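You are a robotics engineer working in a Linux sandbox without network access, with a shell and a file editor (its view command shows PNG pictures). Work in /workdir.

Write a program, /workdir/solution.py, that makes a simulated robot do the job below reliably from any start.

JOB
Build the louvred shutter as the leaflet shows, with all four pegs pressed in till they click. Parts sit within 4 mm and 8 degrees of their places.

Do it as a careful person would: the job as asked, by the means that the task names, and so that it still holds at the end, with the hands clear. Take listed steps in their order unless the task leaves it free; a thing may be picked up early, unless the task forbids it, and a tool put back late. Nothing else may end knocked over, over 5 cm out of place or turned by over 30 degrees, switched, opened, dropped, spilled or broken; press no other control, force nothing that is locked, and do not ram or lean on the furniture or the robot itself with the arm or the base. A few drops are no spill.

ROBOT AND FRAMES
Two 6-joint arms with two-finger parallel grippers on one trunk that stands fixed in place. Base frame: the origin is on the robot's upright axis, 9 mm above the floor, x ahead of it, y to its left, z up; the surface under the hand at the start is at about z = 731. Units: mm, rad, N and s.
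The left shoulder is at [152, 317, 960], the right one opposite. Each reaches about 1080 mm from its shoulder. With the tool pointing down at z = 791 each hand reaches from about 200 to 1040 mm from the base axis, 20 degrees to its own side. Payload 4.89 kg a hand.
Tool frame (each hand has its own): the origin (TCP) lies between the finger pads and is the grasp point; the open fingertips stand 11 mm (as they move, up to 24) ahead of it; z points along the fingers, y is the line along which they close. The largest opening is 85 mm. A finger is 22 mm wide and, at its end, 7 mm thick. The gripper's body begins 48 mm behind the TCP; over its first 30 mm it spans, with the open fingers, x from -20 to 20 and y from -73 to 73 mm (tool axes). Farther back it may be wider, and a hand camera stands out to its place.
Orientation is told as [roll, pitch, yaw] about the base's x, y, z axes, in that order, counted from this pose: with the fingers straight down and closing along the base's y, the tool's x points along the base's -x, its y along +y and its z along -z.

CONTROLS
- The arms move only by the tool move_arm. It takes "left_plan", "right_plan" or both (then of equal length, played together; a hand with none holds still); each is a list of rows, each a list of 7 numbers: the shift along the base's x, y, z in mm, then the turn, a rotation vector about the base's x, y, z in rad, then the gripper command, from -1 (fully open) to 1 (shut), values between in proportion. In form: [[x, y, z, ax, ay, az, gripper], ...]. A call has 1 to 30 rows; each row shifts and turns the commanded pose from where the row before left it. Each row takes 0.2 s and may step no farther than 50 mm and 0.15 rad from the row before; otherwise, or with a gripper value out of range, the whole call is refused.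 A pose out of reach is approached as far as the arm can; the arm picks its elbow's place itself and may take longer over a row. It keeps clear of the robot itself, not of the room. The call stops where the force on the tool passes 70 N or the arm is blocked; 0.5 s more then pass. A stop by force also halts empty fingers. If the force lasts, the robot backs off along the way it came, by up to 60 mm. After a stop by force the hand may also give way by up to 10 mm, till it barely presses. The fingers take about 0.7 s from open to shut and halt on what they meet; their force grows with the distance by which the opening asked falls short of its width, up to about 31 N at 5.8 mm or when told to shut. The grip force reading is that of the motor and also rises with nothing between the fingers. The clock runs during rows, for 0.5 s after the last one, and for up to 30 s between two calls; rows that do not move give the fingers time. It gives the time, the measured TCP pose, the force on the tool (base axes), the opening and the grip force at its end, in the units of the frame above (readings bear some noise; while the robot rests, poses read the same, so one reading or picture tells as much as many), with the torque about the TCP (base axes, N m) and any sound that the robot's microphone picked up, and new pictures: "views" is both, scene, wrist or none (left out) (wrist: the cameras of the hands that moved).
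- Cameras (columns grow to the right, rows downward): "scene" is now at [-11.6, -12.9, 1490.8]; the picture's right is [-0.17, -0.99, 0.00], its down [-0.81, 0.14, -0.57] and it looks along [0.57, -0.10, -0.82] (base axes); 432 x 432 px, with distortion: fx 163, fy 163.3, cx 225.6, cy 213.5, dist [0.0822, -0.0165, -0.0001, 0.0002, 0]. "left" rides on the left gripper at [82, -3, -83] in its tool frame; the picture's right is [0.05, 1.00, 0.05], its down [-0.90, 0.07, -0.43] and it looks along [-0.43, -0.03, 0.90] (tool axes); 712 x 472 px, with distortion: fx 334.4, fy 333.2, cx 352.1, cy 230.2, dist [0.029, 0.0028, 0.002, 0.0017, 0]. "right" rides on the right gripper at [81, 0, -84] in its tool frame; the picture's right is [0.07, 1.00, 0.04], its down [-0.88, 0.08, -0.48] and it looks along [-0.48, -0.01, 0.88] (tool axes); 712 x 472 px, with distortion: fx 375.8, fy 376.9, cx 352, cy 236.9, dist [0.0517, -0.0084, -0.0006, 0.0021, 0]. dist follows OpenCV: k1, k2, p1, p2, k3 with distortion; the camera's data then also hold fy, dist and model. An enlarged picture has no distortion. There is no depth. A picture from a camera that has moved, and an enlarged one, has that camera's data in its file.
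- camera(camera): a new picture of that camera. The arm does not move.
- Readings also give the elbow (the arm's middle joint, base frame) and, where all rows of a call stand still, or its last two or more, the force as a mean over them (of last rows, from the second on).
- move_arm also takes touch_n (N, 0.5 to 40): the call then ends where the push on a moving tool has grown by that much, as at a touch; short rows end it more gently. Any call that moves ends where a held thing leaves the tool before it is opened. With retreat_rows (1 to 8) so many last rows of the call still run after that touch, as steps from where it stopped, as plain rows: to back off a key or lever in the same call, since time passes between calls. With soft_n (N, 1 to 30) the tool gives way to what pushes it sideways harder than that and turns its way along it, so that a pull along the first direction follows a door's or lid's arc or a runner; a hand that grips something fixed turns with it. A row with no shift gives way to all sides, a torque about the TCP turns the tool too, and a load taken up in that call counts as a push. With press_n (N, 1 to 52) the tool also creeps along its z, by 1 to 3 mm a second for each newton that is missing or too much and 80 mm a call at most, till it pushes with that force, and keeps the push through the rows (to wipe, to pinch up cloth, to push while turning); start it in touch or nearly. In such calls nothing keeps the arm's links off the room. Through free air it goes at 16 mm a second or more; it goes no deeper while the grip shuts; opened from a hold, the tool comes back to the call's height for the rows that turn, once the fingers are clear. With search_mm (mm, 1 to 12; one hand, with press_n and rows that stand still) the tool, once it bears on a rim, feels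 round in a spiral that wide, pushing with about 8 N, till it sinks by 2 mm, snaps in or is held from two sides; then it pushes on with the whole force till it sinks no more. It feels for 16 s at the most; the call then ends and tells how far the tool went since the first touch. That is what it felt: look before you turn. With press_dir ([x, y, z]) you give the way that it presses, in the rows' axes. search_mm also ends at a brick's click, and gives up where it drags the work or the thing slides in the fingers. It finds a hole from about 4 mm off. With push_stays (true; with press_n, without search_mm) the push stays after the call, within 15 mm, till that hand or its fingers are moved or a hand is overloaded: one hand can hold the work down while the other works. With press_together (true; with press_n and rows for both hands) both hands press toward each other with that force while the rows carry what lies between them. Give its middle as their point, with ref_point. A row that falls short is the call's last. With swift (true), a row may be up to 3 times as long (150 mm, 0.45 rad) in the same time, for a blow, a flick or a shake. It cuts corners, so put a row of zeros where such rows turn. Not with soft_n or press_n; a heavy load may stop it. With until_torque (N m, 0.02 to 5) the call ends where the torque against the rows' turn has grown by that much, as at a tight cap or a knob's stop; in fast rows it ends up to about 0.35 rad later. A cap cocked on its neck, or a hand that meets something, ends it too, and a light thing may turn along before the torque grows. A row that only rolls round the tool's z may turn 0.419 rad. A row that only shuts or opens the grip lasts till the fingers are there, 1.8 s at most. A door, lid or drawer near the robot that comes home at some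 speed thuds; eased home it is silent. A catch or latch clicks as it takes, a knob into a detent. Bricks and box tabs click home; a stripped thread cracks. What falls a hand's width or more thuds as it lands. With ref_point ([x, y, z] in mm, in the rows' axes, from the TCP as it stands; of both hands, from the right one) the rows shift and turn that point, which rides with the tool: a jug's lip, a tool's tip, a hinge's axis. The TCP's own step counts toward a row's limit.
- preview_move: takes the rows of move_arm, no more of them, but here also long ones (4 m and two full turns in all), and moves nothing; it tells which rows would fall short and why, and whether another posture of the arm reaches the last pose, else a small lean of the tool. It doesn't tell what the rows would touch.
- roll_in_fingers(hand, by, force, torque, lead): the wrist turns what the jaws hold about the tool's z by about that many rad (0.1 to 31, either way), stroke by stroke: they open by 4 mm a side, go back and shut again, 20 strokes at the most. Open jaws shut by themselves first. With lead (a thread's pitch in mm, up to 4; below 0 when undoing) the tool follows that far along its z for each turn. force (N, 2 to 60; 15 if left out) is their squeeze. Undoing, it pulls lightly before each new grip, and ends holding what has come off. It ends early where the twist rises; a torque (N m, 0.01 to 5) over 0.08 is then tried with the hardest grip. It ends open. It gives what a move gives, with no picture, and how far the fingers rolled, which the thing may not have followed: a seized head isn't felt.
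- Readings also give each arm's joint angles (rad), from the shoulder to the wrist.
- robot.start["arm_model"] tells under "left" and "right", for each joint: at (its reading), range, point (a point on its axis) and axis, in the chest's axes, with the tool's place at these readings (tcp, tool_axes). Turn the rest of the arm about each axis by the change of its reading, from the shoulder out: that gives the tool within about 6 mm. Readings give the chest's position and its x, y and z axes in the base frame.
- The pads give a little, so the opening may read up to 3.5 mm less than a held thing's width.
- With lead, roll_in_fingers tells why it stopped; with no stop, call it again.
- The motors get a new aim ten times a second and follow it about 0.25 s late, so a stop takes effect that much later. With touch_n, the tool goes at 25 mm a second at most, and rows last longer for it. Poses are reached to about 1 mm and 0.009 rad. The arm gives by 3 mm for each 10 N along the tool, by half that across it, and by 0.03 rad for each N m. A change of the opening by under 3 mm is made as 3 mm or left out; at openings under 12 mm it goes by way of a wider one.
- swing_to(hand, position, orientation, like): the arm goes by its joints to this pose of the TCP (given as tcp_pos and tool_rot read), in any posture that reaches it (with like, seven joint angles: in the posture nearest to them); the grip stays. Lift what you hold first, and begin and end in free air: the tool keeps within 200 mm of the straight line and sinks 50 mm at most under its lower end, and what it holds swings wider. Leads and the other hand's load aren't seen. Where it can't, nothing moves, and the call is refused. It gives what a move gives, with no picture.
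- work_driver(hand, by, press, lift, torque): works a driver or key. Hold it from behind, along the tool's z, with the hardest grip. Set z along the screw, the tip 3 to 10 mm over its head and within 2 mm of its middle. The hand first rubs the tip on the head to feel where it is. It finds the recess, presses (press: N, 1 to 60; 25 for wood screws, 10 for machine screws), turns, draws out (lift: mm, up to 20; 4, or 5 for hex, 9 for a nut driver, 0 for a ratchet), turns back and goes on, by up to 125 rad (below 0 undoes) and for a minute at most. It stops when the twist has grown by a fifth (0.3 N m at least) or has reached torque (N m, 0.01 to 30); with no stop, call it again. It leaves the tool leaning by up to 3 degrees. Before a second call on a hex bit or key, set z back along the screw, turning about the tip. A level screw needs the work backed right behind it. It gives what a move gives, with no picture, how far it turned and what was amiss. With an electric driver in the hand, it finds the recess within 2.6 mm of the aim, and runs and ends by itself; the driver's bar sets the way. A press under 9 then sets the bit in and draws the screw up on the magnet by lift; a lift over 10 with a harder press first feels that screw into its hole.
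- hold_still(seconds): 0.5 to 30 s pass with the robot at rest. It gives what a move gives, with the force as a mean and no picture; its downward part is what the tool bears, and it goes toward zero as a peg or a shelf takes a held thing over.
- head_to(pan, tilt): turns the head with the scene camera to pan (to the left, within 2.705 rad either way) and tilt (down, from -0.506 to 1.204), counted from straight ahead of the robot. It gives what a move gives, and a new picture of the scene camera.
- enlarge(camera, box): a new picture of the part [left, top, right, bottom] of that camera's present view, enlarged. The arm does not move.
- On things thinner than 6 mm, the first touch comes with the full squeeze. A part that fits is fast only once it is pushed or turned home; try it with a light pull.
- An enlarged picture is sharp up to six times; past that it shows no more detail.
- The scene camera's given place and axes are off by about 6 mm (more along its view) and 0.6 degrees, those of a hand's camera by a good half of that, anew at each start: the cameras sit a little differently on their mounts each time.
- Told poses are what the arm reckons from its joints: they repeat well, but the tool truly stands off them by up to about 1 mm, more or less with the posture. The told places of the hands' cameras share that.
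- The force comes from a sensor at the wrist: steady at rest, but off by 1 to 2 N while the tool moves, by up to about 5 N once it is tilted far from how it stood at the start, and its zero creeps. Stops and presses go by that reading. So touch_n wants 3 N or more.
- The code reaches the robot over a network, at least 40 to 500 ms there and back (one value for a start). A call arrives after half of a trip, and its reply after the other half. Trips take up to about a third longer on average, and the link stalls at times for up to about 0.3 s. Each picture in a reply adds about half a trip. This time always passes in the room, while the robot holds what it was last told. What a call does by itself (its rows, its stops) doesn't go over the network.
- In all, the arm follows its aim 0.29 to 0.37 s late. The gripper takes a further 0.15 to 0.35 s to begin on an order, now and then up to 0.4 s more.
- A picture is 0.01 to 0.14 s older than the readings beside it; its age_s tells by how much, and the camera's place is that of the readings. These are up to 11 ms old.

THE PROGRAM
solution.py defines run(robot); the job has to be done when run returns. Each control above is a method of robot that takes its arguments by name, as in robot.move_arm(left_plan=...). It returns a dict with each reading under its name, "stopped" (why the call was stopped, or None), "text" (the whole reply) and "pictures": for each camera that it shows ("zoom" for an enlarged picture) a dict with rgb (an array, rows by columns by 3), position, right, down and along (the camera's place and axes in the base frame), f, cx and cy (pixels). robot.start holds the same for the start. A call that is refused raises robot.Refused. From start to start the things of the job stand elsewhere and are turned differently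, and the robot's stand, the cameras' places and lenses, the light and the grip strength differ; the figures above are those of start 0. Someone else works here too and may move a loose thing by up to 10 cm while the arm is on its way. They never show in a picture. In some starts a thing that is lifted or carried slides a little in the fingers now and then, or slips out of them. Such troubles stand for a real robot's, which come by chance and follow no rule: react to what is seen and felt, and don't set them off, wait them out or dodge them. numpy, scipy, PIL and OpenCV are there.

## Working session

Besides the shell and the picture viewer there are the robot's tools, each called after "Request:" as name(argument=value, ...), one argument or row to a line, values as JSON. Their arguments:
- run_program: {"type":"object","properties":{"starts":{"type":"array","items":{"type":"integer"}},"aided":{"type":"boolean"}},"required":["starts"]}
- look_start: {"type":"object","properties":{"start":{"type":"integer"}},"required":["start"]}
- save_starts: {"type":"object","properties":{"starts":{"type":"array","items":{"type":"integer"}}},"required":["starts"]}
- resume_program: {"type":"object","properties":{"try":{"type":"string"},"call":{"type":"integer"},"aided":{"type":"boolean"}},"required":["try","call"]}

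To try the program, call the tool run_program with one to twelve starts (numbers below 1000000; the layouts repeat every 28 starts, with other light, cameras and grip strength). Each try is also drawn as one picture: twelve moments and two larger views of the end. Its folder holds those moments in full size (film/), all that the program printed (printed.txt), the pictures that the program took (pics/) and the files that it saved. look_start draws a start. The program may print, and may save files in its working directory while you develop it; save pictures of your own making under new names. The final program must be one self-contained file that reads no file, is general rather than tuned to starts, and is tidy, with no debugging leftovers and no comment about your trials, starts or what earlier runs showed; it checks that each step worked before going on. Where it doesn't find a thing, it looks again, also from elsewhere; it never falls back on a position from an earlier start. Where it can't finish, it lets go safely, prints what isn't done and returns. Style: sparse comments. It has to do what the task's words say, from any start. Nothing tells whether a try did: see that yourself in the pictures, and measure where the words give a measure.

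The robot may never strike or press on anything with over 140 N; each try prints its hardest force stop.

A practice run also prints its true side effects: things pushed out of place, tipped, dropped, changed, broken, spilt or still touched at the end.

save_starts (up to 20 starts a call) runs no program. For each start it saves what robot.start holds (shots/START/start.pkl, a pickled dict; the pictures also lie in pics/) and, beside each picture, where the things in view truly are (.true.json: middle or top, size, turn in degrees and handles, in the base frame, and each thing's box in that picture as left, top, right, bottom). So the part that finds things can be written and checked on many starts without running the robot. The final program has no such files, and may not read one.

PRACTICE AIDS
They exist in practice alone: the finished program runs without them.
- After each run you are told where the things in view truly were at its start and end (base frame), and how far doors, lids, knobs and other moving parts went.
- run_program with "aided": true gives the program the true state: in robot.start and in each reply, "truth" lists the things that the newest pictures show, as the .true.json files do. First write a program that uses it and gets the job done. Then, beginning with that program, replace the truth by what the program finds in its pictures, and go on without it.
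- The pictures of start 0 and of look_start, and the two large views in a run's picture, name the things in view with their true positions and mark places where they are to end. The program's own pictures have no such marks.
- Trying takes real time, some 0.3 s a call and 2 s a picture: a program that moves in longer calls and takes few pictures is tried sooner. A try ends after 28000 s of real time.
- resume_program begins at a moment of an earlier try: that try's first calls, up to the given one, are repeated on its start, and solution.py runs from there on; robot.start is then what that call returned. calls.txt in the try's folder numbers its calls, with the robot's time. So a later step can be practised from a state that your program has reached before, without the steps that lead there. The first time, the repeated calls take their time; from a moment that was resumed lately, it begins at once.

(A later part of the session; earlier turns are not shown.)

```bash
cd /workdir && cat src/80_job.py
```

```text
# ------------------------------------------------------------------- grasps

def pinches(face, width, tilts, offsets, depths, sides=(1,), rolls=(0,), cost=0):
    """Tool poses, costs and widths for gripping, across its x, a face that looks along its z."""
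    tilt, offset, depth, side, roll = grid(np.radians(tilts), offsets, depths, sides, np.radians(rolls)).T
    advance = (depth - 11 * abs(np.sin(tilt))) / np.cos(tilt) - fingertip(width)
    attitudes = turn(Y, roll) @ turn(X, tilt) @ turn(Z, side * np.pi / 2) @ DOWN
    costs = cost + (offset / 45) ** 2 + 2.5 * (1 - depth / depths[0]) + 50 * abs(roll)
    return face @ shift(np.outer(offset, Y)) @ attitudes @ shift(np.outer(advance, Z)), costs, np.full(len(costs), width)


def upward(poses):
    """The steepest way that runs along the pads."""
    closing = poses[..., :3, 1]
    return 60 * unit(Z - closing[..., 2:] * closing)


class Kind:
    """How a kind of part is gripped and brought home.

    It goes in with a grip as wide as the first grasps; the others only serve to hand it over. Shorts are the
    distances from its seat at which it may be let go, and marks are points by which its place in the hand shows.
    """

    def __init__(self, name, shape, seats, flips, grasps, shorts, hover, marks):
        self.name, self.shape, self.seats, self.flips = name, shape, seats, flips
        self.grasps, self.costs, self.widths = map(np.concatenate, zip(*grasps))
        self.width = self.widths[0]
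        self.shorts, self.hover, self.marks = np.array(shorts), hover, marks

    def way_out(self, seat, goals):
        return np.maximum(self.hover - goals[..., 2, 3:], 30) * seat[:3, 2]


PEG_LENGTH = 38
HALF_TURNS = turn(np.array((0 * Z, X, Y, Z)), np.pi)
SLATS = Kind("slat", SLAT, SLAT_SEATS, HALF_TURNS,
             [pinches(shift(20 * Z), 6, range(-70, 71, 10), (-70, -45, -20, 0, 20, 45, 70), (22, 12)),
              pinches(axes_pose(3 * X, Z, X), 40, (-40, -20, 0, 20, 40), (-70, -45, -20, 20, 45, 70), (8, 5, 3.5))],
             shorts=(1.5, 10, 18, 26, 31), hover=55, marks=((0, -88, 20), (0, 88, 20)))
STRIPS = Kind("strip", STRIP, STRIP_SEATS, HALF_TURNS,
              [pinches(axes_pose(6 * Z, Y, Z), 40, range(-40, 41, 10), range(-60, 61, 15), (7, 4.5)),
               pinches(axes_pose(6 * Z, Y, Z), 40, (-20, 0, 20), (-50, -25, 0, 25, 50), (8, 6.5), rolls=(-14, -8, 8, 14)),
               pinches(axes_pose(20 * Y, Z, Y), 12, (-40, -20, 0, 20, 40), (-70, -45, -20, 20, 45, 70), (22, 13))],
              shorts=(1, 2, 3), hover=14, marks=((-100, 0, 6), (100, 0, 6)))
PEGS = Kind("peg", PEG, shift(HOLES + 7 * Z), headings(0, 15),
            [pinches(axes_pose(21 * Z, Y, Z), 16, range(-50, 51, 10), (0,), (14, 12)),
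             pinches(axes_pose((8, 0, 11.5), -Y, X), 16, range(25, 70, 5), (0,), (14.5, 12.5), (-1, 1)),
             pinches(axes_pose((8, 0, 15.5), -Y, X), 16, range(25, 70, 10), (0,), (14.5, 12.5), (-1, 1), cost=4),
             pinches(axes_pose((4, 0, -12), -Y, X), 8, range(-48, 25, 8), (0,), (10.5, 8.5), (-1, 1)),
             pinches(axes_pose(8 * X, Z, X), PEG_LENGTH, (0,), (-6, -3, 0, 3, 6), (14.5, 12, 10), cost=12)],
            shorts=(6, 12, 15), hover=31, marks=((0, 0, -19), (0, 0, 19)))
KINDS = SLATS, STRIPS, PEGS
PRESS_TILTS = np.radians(np.arange(-50, 51, 10))
PRESSES = shift(19 * Z) @ turn(Y, PRESS_TILTS) @ DOWN @ shift(np.outer(10.5 * np.sign(PRESS_TILTS), X) - fingertip(0) * Z)
SLIDES = np.array([shift((x, 0, 15 + z)) @ turn(Y, a) @ shift(-15 * Z) for x, z, a in grid((-8, 0, 8), (0, 7), (-0.3, -0.15, 0, 0.15, 0.3))])
HANDOVER = 25
HANDLES = {FRAME: pinches(shift((148, 0, 46)), 24, (-30, 0, 30), (-40, 0, 40), (14,), (-1, 1)),
           RACK: pinches(axes_pose((0, 68, 24), Y, Z), 12, (-30, 0, 30), range(-108, 109, 36), (11,), (-1, 1))}


# ---------------------------------------------------------------------- job

class Job(Scout):
    def effort(self, hand, poses, ways, opening, boxes):
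        """The cost of working at each pose and leaving it by its way; infinite where that can't be done."""
        stages = np.array([shift(share * ways) @ poses for share in (0, 0.15, 0.4, 1)])
        reach = hand.linkage.spare_reach(stages).min(0)
        gap = np.where(reach > 0, 60.0, 0.0)
        for stage in stages:
            free = gap > 0
            if free.any():
                gap[free] = np.minimum(gap[free], hand.gap(stage[free], opening, boxes))
        return np.where(gap > 0, 4 * (1 + poses[..., 2, 2]) + 1 / (abs(gap) + 1) + 15 / (abs(reach) + 8), np.inf)

    def taking(self, hand, kind, part):
        """The cost of picking a part up, by flip and grasp. It is higher where the fingers have little play."""
        poses = part.pose @ kind.flips[:, None] @ kind.grasps
        costs = np.full(poses.shape[:2], np.inf)
        for width in set(kind.widths):
            some = np.tile(kind.widths == width, (len(poses), 1))
            for play, surcharge in ((4, 8), (8, 2), (14, 0)):
                efforts = self.effort(hand, poses[some], upward(poses[some]), width + play, self.obstacles(part))
                costs[some] = np.minimum(costs[some], efforts + surcharge)
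                some[some] = np.isfinite(efforts)
        return costs + kind.costs

    def homing(self, hand, kind, seat, grasps):
        """For each grasp: the least cost of bringing the part to a seat, and where to let go, in the seat's axes."""
        goals = (shift(np.outer(kind.shorts, Z))[:, None] @ kind.flips).reshape(-1, 4, 4)
        seat = self.frame.pose @ seat
        costs = self.effort(hand, seat @ goals[:, None] @ grasps, kind.way_out(seat, goals[:, None]), kind.width + 7, self.obstacles())
        costs = self.varied(costs + 1.5 * goals[:, 2, 3:] / kind.shorts.max())
        return costs.min(0), goals[costs.argmin(0)]

    def prospects(self, hand, kind, seat):
        """For each grasp: the cost of going on to a seat, by way of the other hand if need be."""
        marks, fitting = place(inv(kind.grasps), kind.marks), kind.widths == kind.width
        blind = ~(hand.camera.frames(marks, kind.width) & (marks[..., 0] > -30)).any(1)
        costs = np.full(len(blind), float(HANDOVER))
        costs[fitting] = np.minimum(self.homing(hand, kind, seat, kind.grasps[fitting])[0], 1.3 * HANDOVER)
        return costs + 3 * blind

    def in_the_way(self, part):
        return self.over_frame(at(part.pose)) or part.pose[2, 3] > self.table + 40

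    def plan_pick(self, kind, seats):
        """Shares the parts among the open seats, and gives hand, part and grasp for the first."""
        parts = self.of_kind(kind.shape)
        if not parts:
            raise Setback(f"no {kind.name} was found")
        taking = self.varied(np.array([[self.taking(hand, kind, part) for part in parts] for hand in self.hands]))
        onward = np.array([[self.prospects(hand, kind, seat) for seat in seats[:len(parts)]] for hand in self.hands])
        table = np.minimum((onward[:, :, None] + taking.min(2)[:, None]).min((0, 3)), 100)
        table[0] = np.where(table[0] < 100, table[0] - [200 * self.in_the_way(part) for part in parts], 1000)
        p = linear_sum_assignment(table)[1][0]
        costs = taking[:, p] + onward[:, :1]
        h, flip, grasp = np.unravel_index(costs.argmin(), costs.shape)
        if np.isinf(costs.min()):
            rack = self.fixtures.get(RACK)
            if kind is SLATS and rack and rack.boxes()[0].distance(at(parts[p].pose)) < 25:
                self.draw_nearer(rack)
            raise Setback(f"no {kind.name} can be gripped")
        parts[p].pose = parts[p].pose @ kind.flips[flip]
        return self.hands[h], parts[p], grasp

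    def close_views(self, camera, shape, pose):
        return [camera.zoom(at(pose), 45) if shape is PEG else camera.look()]

    def roomy_opening(self, hand, poses, width, plays, boxes):
        """The widest opening that leaves about as much room outside the fingers as between them."""
        roomy = (play for play in plays if hand.gap(poses, min(width + play + min(play, 6), WIDEST), boxes).min() > 0)
        return min(width + next(roomy, plays[-1]), WIDEST)

    def grip(self, hand, target, width, way, boxes):
        hand.asked = self.roomy_opening(hand, shift(np.outer((0, 0.1, 0.3, 0.6), way)) @ target, width, (18, 12, 8, 6, 4), boxes)
        hand.way_out = way
        for aside in np.outer((0, 0.3, -0.3), min(hand.asked - width, 8) * Y):
            hand.line(shift(0.55 * way) @ target @ shift(aside), 10, 3)
            if hand.feel(target @ shift(aside), 5) < 3.5:
                break
        else:
            raise Setback("the fingers met something")
        if hand.touched:
            hand.line(shift(1.5 * unit(way)) @ hand.pose)
        hand.jaws(0)
        if not -3.5 < hand.opening - width < 2:
            hand.jaws(max(width, hand.opening) + 6)
            raise Setback("the grip missed")

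    def pick(self, kind, seats):
        hand, part, g = self.plan_pick(kind, seats)
        grasp, width, boxes = kind.grasps[g], kind.widths[g], self.obstacles(part)
        way = upward(part.pose @ grasp)
        stand_off = shift(way) @ part.pose @ grasp
        self.go(hand, stand_off, self.roomy_opening(hand, stand_off[None], width, (WIDEST, 30, 10), boxes))
        views = self.close_views(hand.camera, kind.shape, part.pose)
        guesses = [part.pose, *(part.pose @ shift(k * end) for end in kind.shape.ends for k in (9, 18, 27))]
        part.pose, support = best_fit(views, kind.shape, guesses, sliding(kind.shape, part.pose[2, :3], 3), 5, self.boxes(part), 0.6)
        if support < 0.4:
            raise Setback(f"the {kind.name} is not where it was")
        self.grip(hand, part.pose @ grasp, width, way, boxes)
        hand.take(part, width)
        self.loose.remove(part)
        hand.back_out()
        return hand

    def haul(self, part, move):
        """Slides the frame or the rack over the table by one of its rails."""
        for hand in self.laden():
            self.park(hand)
        free = [hand for hand in self.hands if not hand.load]
        views = [self.peer(self.above(at(part.pose), 50), 300, hands=free).look()]
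        if part is self.frame:
            self.follow_frame(views)
        elif not self.find_board(views, RACK, at(part.pose)):
            raise Setback("the rack is not where it was")
        grasps, costs, (width, *_) = HANDLES[part.shape]
        poses = (part.pose @ HALF_TURNS[::3, None] @ grasps).reshape(-1, 4, 4)
        boxes = [box for box in self.obstacles() if 2 * box.half[:2].min() != width]
        costs = np.tile(costs, 2) + [sum(self.effort(hand, shift(k * move) @ poses, 60 * Z, width + 12, boxes * (1 - k)) for k in (0, 1))
                                     for hand in free]
        if np.isinf(costs.min()):
            raise Setback("no rail can be gripped")
        h, k = np.unravel_index(costs.argmin(), costs.shape)
        hand = free[h]
        self.go(hand, shift(60 * Z) @ poses[k], width + 18)
        self.grip(hand, poses[k], width, 60 * Z, boxes)
        start = at(hand.pose)
        hand.feel(shift(move) @ hand.pose, 20)
        move = (at(hand.pose) - start) * (1, 1, 0)
        part.pose, self.hauled[part] = shift(move) @ part.pose, self.hauled.get(part, 0) + move
        hand.jaws(width + 12)
        hand.back_out()

    def draw_nearer(self, part):
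        toward = min((hand.linkage.shoulder - at(part.pose) for hand in self.hands), key=length) * (1, 1, 0)
        moves = turn(Z, (0, 0.3, -0.3, 0.6, -0.6))[:, :3, :3] @ unit(toward) * 40
        rims = place(shift(moves) @ part.pose, part.shape.hull)
        free = clearance(rims, np.zeros(rims.shape[1]), self.boxes(part, *self.loose, *self.built)) > 3
        if free.any() and length(self.hauled.get(part, 0 * X)) < 100:
            self.haul(part, moves[free.argmax()])

    def measure_hold(self, hand, views):
        """Finds how the part sits in the fingers, from the views of this hand and the other."""
        shape, closing, others = hand.load, hand.hold[1, :3], self.boxes()
        pose, support = best_fit(views, shape, hand.pose @ SLIDES @ hand.hold, sliding(shape, closing, 8, 1.5), 7, others)
        if support < 0.3:
            raise Setback("the part does not show in the fingers")
        hand.hold = inv(hand.pose) @ fit(views[:1], shape, pose, sliding(shape, closing, 0.6, 0.3), 3, others)[0]

    def check_hold(self, hand, doubted=False):
        """Looks at the held part, and has the other hand look too if it seems to have slid."""
        shape, thought = hand.load, hand.pose @ hand.hold
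        views = self.close_views(hand.camera, shape, thought)
        pose, support = fit(views, shape, thought, sliding(shape, hand.hold[1, :3], 1.5), 4, self.boxes())
        if not doubted and support > 0.5 and length(place(pose, shape.hull) - place(thought, shape.hull)).max() < 3:
            hand.hold = inv(hand.pose) @ pose
            return views
        witness, closing = self.other(hand), hand.pose[:3, 1]
        sight = closing * np.sign(closing[:2] @ (at(thought) - witness.linkage.shoulder)[:2]) - 0.7 * Z
        try:
            second = self.close_views(self.peer(at(thought), 300, sight, hands=[witness]), shape, thought)
        except OutOfSight:
            second = [self.scene.zoom(at(thought), 150)]
        self.measure_hold(hand, views + second)
        self.park(witness)
        return views

    def plan_handover(self, giver, kind, seat):
        """Gives the part's pose, and flip and grasp for the other hand."""
        taker, backs = self.other(giver), shift(np.outer((0, -15, -35, -60), Z))
        grasps = (kind.flips[:, None] @ kind.grasps).reshape(-1, 4, 4)
        widths = np.tile(kind.widths, len(kind.flips))
        costs = np.tile(kind.costs + self.prospects(taker, kind, seat), len(kind.flips))
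        body = [box.moved(inv(giver.hold) @ back) for box in (*hand_boxes(giver.width), *hand_boxes(giver.width + 8), CAMERA_BODY) for back in backs[::2]]
        for width in set(widths):
            points, radii = hand_spheres(width + 12)
            room = clearance(place(grasps[widths == width] @ backs[:, None], points), radii, body).min(0)
            costs[widths == width] += np.where(room > 3, 15 / np.maximum(room, 1), np.inf)
        costs[(widths == giver.width) & (widths != kind.width)] = np.inf
        best = np.argsort(costs)[:80]
        angles = grid(np.arange(-0.9, 0.7, 0.3), giver.linkage.side * np.arange(-1.0, -0.3, 0.2), np.arange(-2.8, 2.9, 0.35))
        spots = [np.array((x, y, self.table + z)) for x in (650, 780) for y in (-250, 0, 250) for z in (130, 200)]
        poses = np.concatenate([self.attitudes(giver, spot, angles) @ giver.hold for spot in spots])
        poses[:, :3, 3] = np.repeat(spots, len(angles), 0)
        poses = poses[giver.linkage.spare_reach(poses @ inv(giver.hold) @ backs[::3, None]).min(0) > 5]
        gives, takes = poses @ inv(giver.hold), poses[:, None] @ grasps[best]
        total = costs[best] + (4 * (1 + gives[:, 2, 2]) ** 2 + poses[:, 2, 3] / 70)[:, None] + 4 * (1 + takes[..., 2, 2]) ** 2
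        total += 2 * taker.linkage.side * takes[..., 1, 2] + self.over_frame(at(poses))[:, None]
        total[taker.linkage.spare_reach(takes @ backs[::3, None, None]).min(0) < 5] = np.inf
        for i, j in zip(*np.unravel_index(np.argsort(total, None)[:600], total.shape)):
            boxes = self.obstacles() + giver.arm_boxes(gives[i])
            if np.isfinite(total[i, j]) and min(giver.gap(gives[i] @ backs, giver.width, self.obstacles(), True).min(),
                                                taker.gap(takes[i, j] @ backs, widths[best[j]] + 18, boxes).min()) > 15:
                return poses[i], *divmod(best[j], len(kind.grasps))
        raise Setback(f"the {kind.name} can't be handed over")

    def hand_over(self, giver, kind, seat):
        taker = self.other(giver)
        pose, flip, g = self.plan_handover(giver, kind, seat)
        self.go(giver, pose @ inv(giver.hold))
        giver.hold = giver.hold @ kind.flips[flip]
        target = giver.pose @ giver.hold @ kind.grasps[g]
        way = -60 * target[:3, 2]
        taker.asked = kind.widths[g] + 18
        self.travel(taker, shift(way) @ target)
        self.measure_hold(giver, [view for hand in (giver, taker) for view in self.close_views(hand.camera, kind.shape, pose)])
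        self.grip(taker, giver.pose @ giver.hold @ kind.grasps[g], kind.widths[g], way, giver.blinds())
        taker.take(Part(kind.shape, giver.pose @ giver.hold), kind.widths[g])
        taker.way_out, giver.way_out = None, -60 * giver.pose[:3, 2]
        giver.release(10)
        giver.back_out()
        return taker

    def lay_down(self, hand, seats):
        """Lays a peg that is held by its ends on a bare board, and picks again."""
        for board in self.fixtures.keys() & (RACK, TRAY):
            spot = self.above(at(self.fixtures[board].pose), 18.5)
            lying = shift(spot) @ headings(0, 20, 100, heading(hand.linkage.shoulder - spot)) @ turn(Y, np.pi / 2)
            poses = (lying[:, None] @ PEGS.flips @ inv(hand.hold)).reshape(-1, 4, 4)
            costs = self.effort(hand, poses, 60 * Z, hand.width + 10, self.obstacles())
            if np.isfinite(costs.min()) and all(length(at(part.pose) - spot) > 55 for part in self.loose):
                self.go(hand, shift(40 * Z) @ poses[costs.argmin()])
                hand.way_out = 60 * Z
                hand.feel(poses[costs.argmin()])
                self.loose.append(Part(PEG, hand.pose @ hand.hold))
                hand.release(10)
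                hand.back_out()
                return self.pick(PEGS, seats)
        raise Setback("there is no room to lay the peg down")

    def ease_in(self, hand, seat, goal, end, brink, bite, aside):
        """Leads a part that barely fits between two stops in by one end, sets that to its stop and lowers the other."""
        flip = shift(-at(goal)) @ goal @ inv(hand.hold)

        def leaning(lead, along, short):
            return seat @ shift(along * lead + aside + short * Z) @ turn(np.cross(Z, lead), bite / length(end)) @ flip

        def merit(lead):
            return min(hand.linkage.spare_reach(leaning(lead, -3, brink)), 5) + lead @ flip[:3, 0]

        lead = max((unit(end), -unit(end)), key=merit)
        hand.line(leaning(lead, -3, brink + bite + 5), 10)
        level = seat @ shift(0.5 * lead + aside + max(brink - bite - 1, goal[2, 3]) * Z) @ flip
        return hand.feel(leaning(lead, -3, brink), 5) < 4 and hand.feel(leaning(lead, 1.2, brink), 6) < 3 and hand.feel(level, 8) < 4

    def insert(self, hand, kind, seat, goal):
        """Says whether the part went in far enough to be let go."""
        def lower(force):
            return hand.feel(seat @ goal @ inv(hand.hold), force) + goal[2, 3]

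        seat = seat @ shift(np.clip(self.setbacks - 1, 0, 4) * self.rng.uniform(-0.4, 0.4, 3) * (1, 1, 0))
        if kind is PEGS:
            hand.line(seat @ shift(kind.hover * Z - at(goal)) @ goal @ inv(hand.hold), 10)
            return lower(5) < 18
        if kind is STRIPS:
            inward = -np.sign(at(inv(self.frame.pose) @ seat)[1]) * Y
            return self.ease_in(hand, seat, goal, 135 * X, 4.5, 4.5, 2 * inward) and lower(10) < 7
        seat = seat @ shift(-0.7 * X)  # a seated slat leans on one wall of its slot
        if not self.ease_in(hand, seat, goal, 88 * Y, 44.5, 6, 0 * X) or lower(10) > 34:
            return False
        self.check_hold(hand)
        return place(inv(seat) @ hand.pose @ hand.hold, (-88 * Y, 88 * Y))[:, 2].max() < 38

    def hole_over(self, seat, views, frame):
        """A peg's seat, shifted to where the views show the strip's hole."""
        strip = min((part for part in self.built if part.shape is STRIP), key=lambda part: length(at(part.pose) - at(seat)))
        others = self.boxes(strip) + [box for hand in self.hands for box in hand.carried()]
        pose, support = fit(views, STRIP, frame @ strip.pose, sliding(STRIP, Z, 1), 2.5, others)
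        hole = place(inv(frame) @ pose if support > 0.3 else strip.pose, seat[0, 3] * X)
        return shift(hole + Z)

    def bring(self, kind, seats):
        again = bool(self.laden())
        hand = self.laden()[0] if again else self.pick(kind, seats)
        for passes in range(4):
            if hand.width == kind.width:
                self.check_hold(hand, again and not passes)
                (cost,), (goal,) = self.homing(hand, kind, seats[0], inv(hand.hold)[None])
                if np.isfinite(cost):
                    break
            if passes == 3:
                self.draw_nearer(self.frame)
                raise Setback(f"the {kind.name}'s place is out of reach")
            hand = self.lay_down(hand, seats) if hand.width == PEG_LENGTH else self.hand_over(hand, kind, seats[0])
        beside = -0.5 * at(seats[0]) * Y * (kind is STRIPS)  # a strip right above its rail would hide it
        self.go(hand, self.frame.pose @ seats[0] @ shift(beside + kind.hover * Z - at(goal)) @ goal @ inv(hand.hold) @ shift(-20 * Z))
        views = self.check_hold(hand)
        frame = self.follow_frame([hand.camera.look()] if kind is PEGS else views)
        seat = frame @ (self.hole_over(seats[0], views, frame) if kind is PEGS else seats[0])
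        hand.way_out = kind.way_out(seat, goal)
        if not self.insert(hand, kind, seat, goal):
            raise Setback(f"the {kind.name} did not go in")
        hand.release(7)
        hand.back_out()

    def sitting(self, kind, seat):
        """The pose, in the frame's axes, of the part that a look shows in a seat, or None. A part that lies askew there counts as loose."""
        covered = Part(STRIP, self.frame.pose @ seat).boxes() if kind is STRIPS else []
        views, frame = self.view_frame(at(seat)[:2] * 0.8, 0.25 * X * (kind is SLATS) - Z, covered)
        if kind is PEGS:
            views = self.close_views(self.peer(place(frame @ seat, 15 * Z), 220, (0.6, 0, -1)), PEG, frame @ seat)
            offsets, spread = grid((0,), (0,), range(0, 19, 3)), (1.5, 1.5, 4, 0.05, 0.05, FIXED)
        elif kind is STRIPS:
            offsets, spread = grid((0, -6, 6), (0, -6, 6), (0,)), (2, 2, 1, 0.03, 0.01, 0.02)
        else:
            offsets, spread = grid((0,), (0,), (0,)), (0.5, FIXED, 4, 0.05, 0.01, 0.005)
        pose, support = best_fit(views, kind.shape, frame @ seat @ shift(offsets), spread, 4, self.boxes(), 0.85)
        if support < 0.55:
            return None
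        off = place(inv(frame) @ pose, kind.marks) - place(seat, kind.marks)
        if length(off[:, :2]).max() < 5 if kind is PEGS else length(off).max() < (3 if kind is SLATS else 2):
            return inv(frame) @ pose
        self.loose.append(Part(kind.shape, pose))
        return None

    def press(self, peg):
        """Pushes a peg that stands in its hole home with the shut fingertips."""
        home = self.frame.pose @ shift(np.r_[place(peg, 15 * Z)[:2], PEGS.seats[0, 2, 3]])
        poses = (home @ PEGS.flips[:, None] @ PRESSES).reshape(-1, 4, 4)
        costs = self.varied(np.array([self.effort(hand, poses, 40 * Z, 0, self.obstacles())
                                      + 0.1 * abs(hand.linkage.posture(poses)[:, 5]) + length(at(hand.pose) - at(home)) / 5000
                                      for hand in self.hands]))
        if np.isinf(costs.min()):
            raise Setback("the peg's head is out of reach")
        h, k = np.unravel_index(costs.argmin(), costs.shape)
        hand = self.hands[h]
        self.go(hand, shift(35 * Z) @ poses[k], 0)
        hand.way_out = 40 * Z
        hand.feel(shift(-3 * Z) @ poses[k])
        if not hand.touched:
            raise Setback("the fingers missed the peg")
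        clicked = "snap" in str(hand.play(hand.pose[None], 14, press_n=52, press_dir=[0, 0, -1]).get("heard"))
        hand.line(shift(20 * Z) @ hand.pose, 5)
        if not clicked and (not self.setbacks or hand.feel(shift(-3 * Z) @ poses[k]) > 6):
            raise Setback("the peg did not click")
        hand.back_out()

    def regroup(self):
        for hand in self.hands:
            if not hand.load and hand.asked == 0 and hand.opening > 1:
                hand.jaws(hand.opening + 8)
            hand.back_out()
        try:
            self.view_frame()
        except Setback:
            pose, support = self.spot_frame(self.overview())
            if support > 0.35:
                self.frame.pose = flat_pose(self.above(at(pose), 0), heading(pose[:3, 0] * (pose[:3, 0] @ self.frame.pose[:3, 0])))
            self.view_frame()

    def recheck_strips(self):
        """Makes sure that the strips which no peg holds yet still lie in their places."""
        for seat in STRIPS.seats:
            there = [part for part in self.built if abs(part.pose[1, 3] - seat[1, 3]) < 10]
            if len(there) == 1:
                self.built.remove(there[0])
                pose = self.sitting(STRIPS, seat)
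                self.built += [] if pose is None else [Part(STRIP, pose)]

    def open_seats(self, kind):
        taken = [at(part.pose) for part in self.built if part.shape is kind.shape]
        return [seat for seat in kind.seats if all(length(at(seat) - spot) > 10 for spot in taken)]

    def fill(self):
        """Gets a part into the next open seat."""
        if self.setbacks:
            self.regroup()
        if self.setbacks and not self.laden():
            self.recheck_strips()
        kind = next(kind for kind in KINDS if self.open_seats(kind))
        seats, pose = self.open_seats(kind), None
        if not self.laden() and (self.setbacks or len(seats) == len(kind.seats)):
            self.forget(kind.shape)
            pose = self.sitting(kind, seats[0]) if self.setbacks else None
        if pose is None:
            if not self.laden() and self.missing(kind.shape) > 0:
                self.find(kind.shape)
            self.bring(kind, seats)
            pose = self.sitting(kind, seats[0])
        if pose is None:
            raise Setback(f"the {kind.name} does not sit in its place")
        if kind is PEGS:
            self.press(pose)
        self.built.append(Part(kind.shape, pose if kind is STRIPS else seats[0]))

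    def persist(self, step, *args):
        for self.setbacks in range(10):
            try:
                return step(*args)
            except (Setback, self.robot.Refused) as setback:
                reason = str(setback)
        raise GiveUp(reason)

    def withdraw(self):
        """Sets down whatever is still held and takes the hands away."""
        for hand in self.hands:
            hand.back_out()
            if hand.load:
                top = hand.pose
                hand.feel(shift((self.table - hand.pose[2, 3]) * Z) @ top)
                hand.way_out = at(top) - at(hand.pose)
                hand.release(10)
                hand.back_out()
        for hand in self.hands:
            self.park(hand)

    def put_back(self):
        for part, moved in self.hauled.items():
            if length(moved) > 10:
                self.regroup()
                self.haul(part, -moved)


def run(robot):
    job = Job(robot)
    try:
        job.persist(job.survey)
        for _ in range(20):
            if any(map(job.open_seats, KINDS)):
                job.persist(job.fill)
        job.persist(job.put_back)
    except GiveUp as reason:
        print(f"Stopped: {reason}.")
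    for kind in KINDS:
        if job.open_seats(kind):
            print(f"Not done: {len(job.open_seats(kind))} of the {len(kind.seats)} {kind.name}s.")
    try:
        job.persist(job.withdraw)
    except GiveUp as reason:
        print(f"The hands are not clear: {reason}.")
```

```bash
cd /workdir && cat src/75_scout.py src/70_bench.py
```

```text
# ----------------------------------------------------------- finding things

class Scout(Bench):
    def above(self, point, height):
        return np.r_[point[:2], self.table + height]

    def middle(self, height):
        return self.above((830, 830 * np.sin(self.bearing)), height)

    def over_frame(self, points):
        return (abs(place(inv(self.frame.pose), points)[..., :2]) < (160, 120)).all(-1)

    def of_kind(self, shape):
        return [part for part in self.loose if part.shape is shape]

    def missing(self, shape):
        return {SLAT: 8, STRIP: 2, PEG: 4}[shape] - sum(part.shape is shape for part in self.parts())

    def note(self, shape, found, least):
        """Keeps the best of some (pose, support) pairs as loose parts."""
        best = distinct(shape, [(support, pose) for pose, support in found if support > least])
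        self.loose += [Part(shape, pose) for _, pose in best[:max(self.missing(shape), 0)]]

    def spot_frame(self, views):
        hits = sweep(views, FRAME, headings(self.table, 4, 180), self.middle(45), (260, 600), 7, 1200, 60)
        guesses = [pose @ turn(Z, a) for _, pose in hits[:2] for a in (0, np.pi)]
        return best_fit(views, FRAME, guesses, (15, 15, 10, 0.01, 0.01, 0.05), 12)

    def find_frame(self):
        """Turns the head till the frame shows, and gives the pictures that show it."""
        for swing, tilt in ((0, 0.76), (0.4, 0.7), (-0.4, 0.7), (0, 0.95), (0, 0.55)):
            self.bearing = self.robot.start["head pan, tilt"][0] + swing
            self.scene.lens = View(self.robot.head_to(pan=self.bearing, tilt=tilt)["pictures"]["scene"])
            views = self.overview()
            pose, support = self.spot_frame(views)
            if support > 0.45:
                self.frame = Part(FRAME, pose)
                return views
        raise Setback("the frame was not found")

    def find_leaflet(self):
        behind = at(self.frame.pose) + (230, 0, 130)
        views = [self.scene.zoom(behind, 450)]
        hits = sweep(views, LEAFLET, headings(self.frame.pose[2, 3], 4, 100), behind, 250, 10, 100, 60)
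        pose, support = best_fit(views, LEAFLET, [p for _, p in hits[:3]], (20, 20, 2, FIXED, 0.01, 0.06), 20, self.frame.boxes())
        if support > 0.2:
            self.fixtures[LEAFLET] = Part(LEAFLET, pose)

    def calibrate(self, hand):
        """Learns how the hand's camera truly sits, from views of the frame."""
        sightings, pose = [], flat_pose(at(self.frame.pose), heading(self.frame.pose[:3, 0]))
        for sight, roll in (((0, -0.3, -1), 1.6), ((0.2, 0, -1), 0), ((0.6, 0.3, -1), 0.3), ((0, 0.3, -1), -1.6), ((0.5, 0, -1), -2.7)):
            views = [self.peer(place(pose, RAIL_TOP * Z), 300, sight, roll, [hand]).look()]
            guesses = [p for rise in (-16, 0, 16)
                       for _, p in sweep(views, FRAME, headings(pose[2, 3] + rise, 1.5, 6, heading(pose[:3, 0])),
                                         place(pose, (44 + rise) * Z), 50, 4)[:1]]
            found, support = best_fit(views, FRAME, guesses, (10, 10, 15, 0.01, 0.01, 0.03), 10)
            if support > 0.5:
                sightings.append((views[0], found))
        if len(sightings) < 3:
            raise Setback("the frame did not show in the hand's camera")
        pose, mount, support = adjust_mount(sightings, pose, (30, 30, 30, FIXED, FIXED, 0.05), (3, 3, 6, 0.008, 0.008, 0.008))
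        if support < 0.2:
            raise Setback("the views of the frame disagree")
        self.frame.pose, self.table, hand.camera.mount = pose, pose[2, 3], mount

    def survey(self):
        self.find_frame()
        self.find_leaflet()
        for hand in self.hands:
            self.calibrate(hand)
        views = self.overview()
        seen, support = self.spot_frame(views)
        if support < 0.4 or length(at(seen) - at(self.frame.pose)) > 60:
            raise Setback("the cameras disagree about the frame")
        self.scene.mount = adjust_mount([(v, seen) for v in views], self.frame.pose, np.full(6, FIXED), (6, 6, 12, 0.012, 0.012, 0.012))[1]
        for view in views:
            view.pose = nudged(view.told, self.scene.mount)
        self.find_leaflet()
        self.spot_strips(views)

    def follow_frame(self, views, guesses=(), covered=()):
        """Measures the frame anew, and gives its pose as these views have it."""
        others = self.boxes(self.frame, *self.built) + [box for hand in self.hands for box in hand.carried()] + list(covered)
        shape = dressed(self.built)
        guesses = [*self.frame.pose @ shift(np.outer((0, -30, 30, -60, 60, -90, 90), X)), *guesses]
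        pose, support = best_fit(views, shape, guesses, (3, 3, 1, 0.002, 0.002, 0.02), 6, others, 0.84)
        if support < 0.45:
            raise Setback("the frame is not where it was")
        self.frame.pose = flat_pose(self.above(at(pose), 0), heading(pose[:3, 0]))
        return pose

    def view_frame(self, spot=(0, 0), sight=-Z, covered=()):
        """Looks down on a spot of the frame, which may have been moved. Gives the views and the frame's pose in them."""
        views = [self.peer(place(self.frame.pose, (*spot, 70)), 255, self.frame.pose[:3, :3] @ sight).look()]
        stances = headings(self.table, 3, 150, heading(self.frame.pose[:3, 0]))
        hits = sweep(views, dressed(self.built), stances, self.above(at(self.frame.pose), 45), 130, 5)
        return views, self.follow_frame(views, [pose for _, pose in hits[:2]], covered)

    def find_board(self, views, shape, near):
        others = self.boxes(self.fixtures.get(shape))
        hits = sweep(views, shape, headings(self.table, 3), self.above(near, 20), 130, 3, 260, 8, others)
        pose, support = best_fit(views, shape, [p for _, p in hits[:6]], (5, 5, 0.5, FIXED, FIXED, 0.03), 5, others)
        if support > 0.5:
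            self.fixtures.setdefault(shape, Part(shape, pose)).pose = pose
        return support > 0.5

    def spot_strips(self, views):
        others = self.boxes(self.fixtures.get(TRAY))
        hits = distinct(STRIP, sweep(views, STRIP, headings(self.table + 24, 3, 180), self.middle(30), (300, 800), 4, 600, 25, others))
        self.note(STRIP, [fit(views, STRIP, pose, (6, 4, 3, 0.1, 0.01, 0.03), 6, others) for _, pose in hits[:6]], 0.5)
        near = [self.fixtures[TRAY]] if TRAY in self.fixtures else self.of_kind(STRIP)
        if near:
            self.find_board(views, TRAY, np.mean([at(part.pose) for part in near], 0))

    def spot_slats(self, near):
        centre = self.above(near, 35)
        views, others = [self.peer(centre + 25 * Z, 305).look()], self.boxes(self.fixtures.get(RACK))
        hits = distinct(SLAT, sweep(views, SLAT, headings(self.table + 30, 3, 180), centre, 200, 3, 80, 15, others))
        guesses = [pose for _, pose in hits if not self.over_frame(at(pose))][:12]
        lengthwise, spread = shift(np.outer((0, -9, 9, -18, 18, -27, 27), Y)), (4, 6, 0.3, 0.003, 0.03, 0.04)
        self.note(SLAT, [best_fit(views, SLAT, pose @ lengthwise, spread, 5, others, 0.7) for pose in guesses], 0.52)
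        self.find_board(views, RACK, centre)

    def stray(self, views, shape, near):
        """The pose of a slat or strip that lies near a place in any way, or None."""
        others = self.boxes()
        known = [box for part in self.parts() if part.shape.colour is shape.colour for box in part.boxes()]
        guesses = fill_silhouettes(views, shape, self.above(near, 0), known, others, self.rng)
        flat = turn(Y, np.pi / 2 * (shape is SLAT))
        for height, view in itertools.product((6, 26, 48), views[::2]):
            hits = sweep([view], shape, headings(self.table + height, 3, 180) @ flat, self.above(near, height), 150, 4, 300, 25, others)
            guesses += [pose for _, pose in hits[:1]]
        found = sorted((fit(views, shape, pose, (5, 5, 5, 0.1, 0.1, 0.1), 9, others) for pose in guesses), key=lambda f: -f[1])
        for pose, support in found:
            hull = place(pose, shape.hull)
            if support > 0.4 and np.mean([view.sees(hull, others) for view in views]) > 0.25 \
                    and clearance(hull[None], np.zeros(len(hull)), self.obstacles())[0] > (-14 if shape is SLAT else -3):
                return pose
        return None

    def hunt(self, shape, near):
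        sights = np.array(((0.6, 0, -1), (0, 0.5, -1), (0, 0, -1), (0, -0.5, -1), (-0.65, 0, -1))) @ self.frame.pose[:3, :3].T
        views = [self.peer(self.above(near, 60), 290, sight).look() for sight in sights]
        while self.missing(shape) > 0 and (pose := self.stray(views, shape, near)) is not None:
            self.loose.append(Part(shape, pose))

    def hunt_through(self, shape, places):
        tried = []
        for near in places:
            if self.missing(shape) > 0 and all(length((near - other)[:2]) > 90 for other in tried):
                tried.append(near)
                with contextlib.suppress(OutOfSight):
                    self.hunt(shape, near)

    def losses(self):
        return [hand.lost_at for hand in self.hands if hand.lost_at is not None]

    def find_slats(self):
        views = self.overview()
        if RACK in self.fixtures:
            self.spot_slats(at(self.fixtures[RACK].pose))
        for near in patches(views, teal, self.middle(35), (330, 800), self.boxes())[:2]:
            if not self.of_kind(SLAT) and not self.over_frame(near):
                self.spot_slats(near)
        blots = patches(views, teal, self.middle(20), (330, 800), self.boxes())
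        self.hunt_through(SLAT, [*self.losses(), *blots[:3], at(self.frame.pose)])

    def find_strips(self):
        views = self.overview()
        count = len(self.loose)
        self.spot_strips(views)
        self.loose, spotted = self.loose[:count], self.loose[count:]
        for strip in spotted:
            close = [self.peer(self.above(at(strip.pose), 55), 270, side * strip.pose[:3, 1] - Z).look() for side in (-0.35, 0.35)]
            ray = unit(at(strip.pose) - at(views[0].pose))
            guesses = [shift(k * ray) @ strip.pose @ turn(X, roll) for k in (0, -12, 12, 24) for roll in (0, -0.4, 0.4)]
            self.note(STRIP, [best_fit(close, STRIP, guesses, (5, 5, 5, 0.2, 0.03, 0.03), 8, self.boxes())], 0.62)
        blots = patches(views, white, self.middle(20), (250, 700), self.boxes())
        self.hunt_through(STRIP, [*self.losses(), *(at(strip.pose) for strip in spotted), at(self.frame.pose), *blots[:3]])

    def confirm_peg(self, point):
        others = self.boxes()
        views = [self.peer(point, 230).zoom(point, 55)]
        pose, merit = peg_close_up(views[0], point, 25, others)
        if merit < 0.48:
            return
        ray = unit(at(pose) - at(views[0].pose))
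        aside = unit(np.cross(pose[:3, 2], Z)) if pose[2, 2] < 0.7 else X
        views.append(self.peer(place(pose, 10 * Z), 230, ray + np.copysign(0.6, aside[0]) * aside).zoom(at(pose), 55))
        guesses = [shift(k * ray) @ pose for k in range(-24, 25, 6)]
        pose, support = best_fit(views, PEG, guesses, (6, 6, 6, 0.25, 0.25, FIXED), 4, others)
        if support > 0.5 and pose[2, 3] > self.table + 3:
            self.loose.append(Part(PEG, shift(at(pose)) if pose[2, 2] > 0.985 else axes_pose(at(pose), Z, pose[:3, 2])))

    def peg_views(self):
        """Yields pictures in which to look for pegs, with the area of each, the likeliest first."""
        for near in self.losses() + [at(part.pose) for part in self.parts() if part.shape is TRAY]:
            yield [self.peer(self.above(near, 60), 290).look()], near, 250
        yield self.overview(), self.middle(0), (330, 800)
        spots = place(flat_pose(self.above(at(self.frame.pose), 60), self.bearing), grid((-190, 0, 190), range(-690, 700, 230), (0,)))
        for near in sorted(spots, key=lambda spot: length(spot - at(self.fixtures.get(TRAY, self.frame).pose))):
            with contextlib.suppress(OutOfSight):
                yield [self.peer(near, 220).look()], near, 130

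    def find_pegs(self):
        hints, tried = [], []

        def follow(least, most):
            for merit, point, eye in sorted(hints, key=lambda h: -h[0]):
                known = [box for part in self.parts() if part.shape is PEG for box in part.boxes()]
                beyond = point + 50 * unit(point - eye)
                fresh = all(length((point - other)[:2]) > 12 for other in tried) and not hidden(beyond[None], eye, known, 2)[0]
                if fresh and merit > least and most and self.missing(PEG) > 0:
                    most -= 1
                    tried.append(point)
                    with contextlib.suppress(OutOfSight):
                        self.confirm_peg(point)

        for views, centre, half in self.peg_views():
            found = peg_hints(views, self.table, centre, half, self.boxes())
            hints += [(merit, place(pose, 10 * max(pose[2, 2], 0) * Z), at(views[0].pose)) for merit, pose in found]
            follow(0.2, 6)
            if self.missing(PEG) <= 0:
                return
        follow(0.05, 15)

    def forget(self, shape):
        self.loose = [part for part in self.loose if part.shape is not shape]

    def find(self, shape):
        {SLAT: self.find_slats, STRIP: self.find_strips, PEG: self.find_pegs}[shape]()


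# ------------------------------------------------------------ getting about

USUAL_TABLE = 740


class Bench:
    """The robot, what it knows of the table, and how it gets about there."""

    def __init__(self, robot):
        self.robot = robot
        self.hands = []
        self.hands += [Hand(robot, "left", 1, self.hands), Hand(robot, "right", -1, self.hands)]
        self.scene = Camera(robot, "scene", self.hands)
        self.bearing = robot.start["head pan, tilt"][0]
        self.table = USUAL_TABLE
        self.frame = None
        self.fixtures, self.loose = {}, []
        self.built = []  # posed in the frame's axes
        self.hauled = {}
        self.setbacks = 0
        self.rng = np.random.default_rng(0)

    def parts(self, *but):
        standing = [part for part in (self.frame, *self.fixtures.values(), *self.loose) if part and part not in but]
        return standing + [Part(part.shape, self.frame.pose @ part.pose) for part in self.built if part not in but]

    def boxes(self, *but):
        return [box for part in self.parts(*but) for box in part.boxes()]

    def obstacles(self, *but):
        return self.boxes(*but) + [Box.between((300, -2000, 0), (2000, 2000, self.table))]

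    def other(self, hand):
        return self.hands[hand is self.hands[0]]

    def laden(self):
        return [hand for hand in self.hands if hand.load]

    def varied(self, costs):
        """Costs with some chance mixed in after setbacks, so that a bad choice isn't repeated."""
        return costs * (1 + 0.25 * max(self.setbacks - 1, 0) * self.rng.random(np.shape(costs)))

    def way_to(self, hand, target):
        """The room to spare on the lowest free way to a pose, and the poses along it."""
        linkage = hand.linkage
        boxes = self.obstacles() + self.other(hand).bulk()
        ends = linkage.posture(np.array([hand.pose, target]))
        routes = []
        for height, farthest in ((0, 2000), (130, 2000), (200, 2000), (200, 620), (300, 620), (240, 500), (380, 500)):
            lifted = np.maximum(ends, np.r_[-9, 0, self.table + height, -9, -9, -9])
            drawn_in = np.minimum(lifted, np.r_[9, farthest, 2000, 9, 9, 9])
            poses = linkage.route([ends[0], lifted[0], *drawn_in, lifted[1], ends[1]])
            from_ends = np.minimum(length(at(poses) - at(hand.pose)), length(at(poses) - at(target)))
            gaps = hand.gap(poses, max(hand.opening, hand.asked), boxes, True)
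            excess = (gaps - np.minimum(0.2 * from_ends, 25)).min()
            if linkage.spare_reach(poses[1:], max(STEEPEST, *linkage.raised(ends)) + 0.05, 0.1).min() > -8:
                routes.append((excess, poses))
                if excess > min(gaps[0] - 2, gaps[-1] - 2, 5):
                    break
        return max(routes, key=lambda r: r[0], default=(-np.inf, None))

    def travel(self, hand, target, rest=1):
        excess, poses = self.way_to(hand, target)
        if excess < -12:
            raise Setback("no free way for the arm")
        reply = hand.play(paced(poses, 30 if hand.load else 45), rest)
        if reply["stopped"] or length(at(hand.pose) - at(target)) > 6:
            raise Setback(reply["stopped"] or "the arm fell short")

    def park(self, hand):
        side = hand.linkage.side
        home = hand.linkage.pose(np.array((0.5 * self.bearing + side * 0.75, 500, self.table + 210, 0, 0, 0)))
        if length(at(home) - at(hand.pose)) > 40:
            self.travel(hand, home, 0)

    def go(self, hand, target, opening=WIDEST):
        if not self.other(hand).load:
            self.park(self.other(hand))
        hand.asked = 0 if hand.load else opening
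        self.travel(hand, target)

    def attitudes(self, hand, point, angles):
        """Tool orientations near a point, for rows of pitch, lean and roll."""
        pan = hand.linkage.posture(shift(point) @ DOWN)[0]
        return turn(Z, pan) @ turn(Y, angles[:, 0]) @ turn(X, angles[:, 1]) @ turn(Z, angles[:, 2]) @ DOWN

    def viewpoint(self, hand, target, distance, sight, roll):
        """The cost and pose of a look at a point along about the given line of sight."""
        linkage, bracket = hand.linkage, hand.camera.bracket
        staying = self.other(hand).bulk() if self.other(hand).load else []
        angles = grid(np.arange(-0.9, 0.7, 0.15), np.arange(-0.9, 1.0, 0.15), np.arange(-2.8, 2.9, 0.4))
        poses, ray = self.attitudes(hand, target, angles), bracket[:3, :3] @ unit((0, -0.15, 1))
        poses[:, :3, 3] = target - place(poses, at(bracket) + distance * ray)
        costs = length(poses[:, :3, :3] @ ray - unit(sight)) + 0.05 * length(angles[:, :2])
        costs += 0.05 * abs(angles[:, 2] - linkage.posture(hand.pose)[5]) if roll is None else 0.4 * abs(angles[:, 2] - roll)
        screens = [box for box in self.boxes() + staying if box.distance(target) > 0]
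        costs = self.varied(costs + 0.2) + 0.5 * hidden(at(poses @ bracket), target, screens)
        costs[linkage.spare_reach(poses) < 3] = np.inf
        for best in np.array_split(np.argsort(costs), 8):
            free = hand.gap(poses[best], hand.opening if hand.load else WIDEST, self.obstacles() + staying, True) > 25
            for k in best[free][:24:6]:
                if np.isinf(costs[k]) or not staying or self.way_to(hand, poses[k])[0] > -5:
                    return costs[k], poses[k]
        return np.inf, hand.pose

    def peer(self, target, distance, sight=-Z, roll=None, hands=None):
        """Brings the better placed hand's camera to bear on a point, and gives that camera."""
        options = [(*self.viewpoint(hand, target, distance, sight, roll), hand) for hand in hands or self.laden() or self.hands]
        cost, pose, hand = min(options, key=lambda o: o[0] + length(at(o[1]) - at(o[2].pose)) / 3000)
        if np.isinf(cost):
            raise OutOfSight("no view of the place")
        self.go(hand, pose)
        return hand.camera

    def overview(self):
        """Enlarged scene pictures of the table's width."""
        for hand in self.hands:
            if not hand.load:
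                self.park(hand)
        lens = self.scene.lens
        return [self.scene.enlarge(lens.centre + lens.focal * (x, 0), 0.5 * lens.focal[0] / lens.size[0])
                for x in (-0.63, -0.21, 0.21, 0.63)]
```

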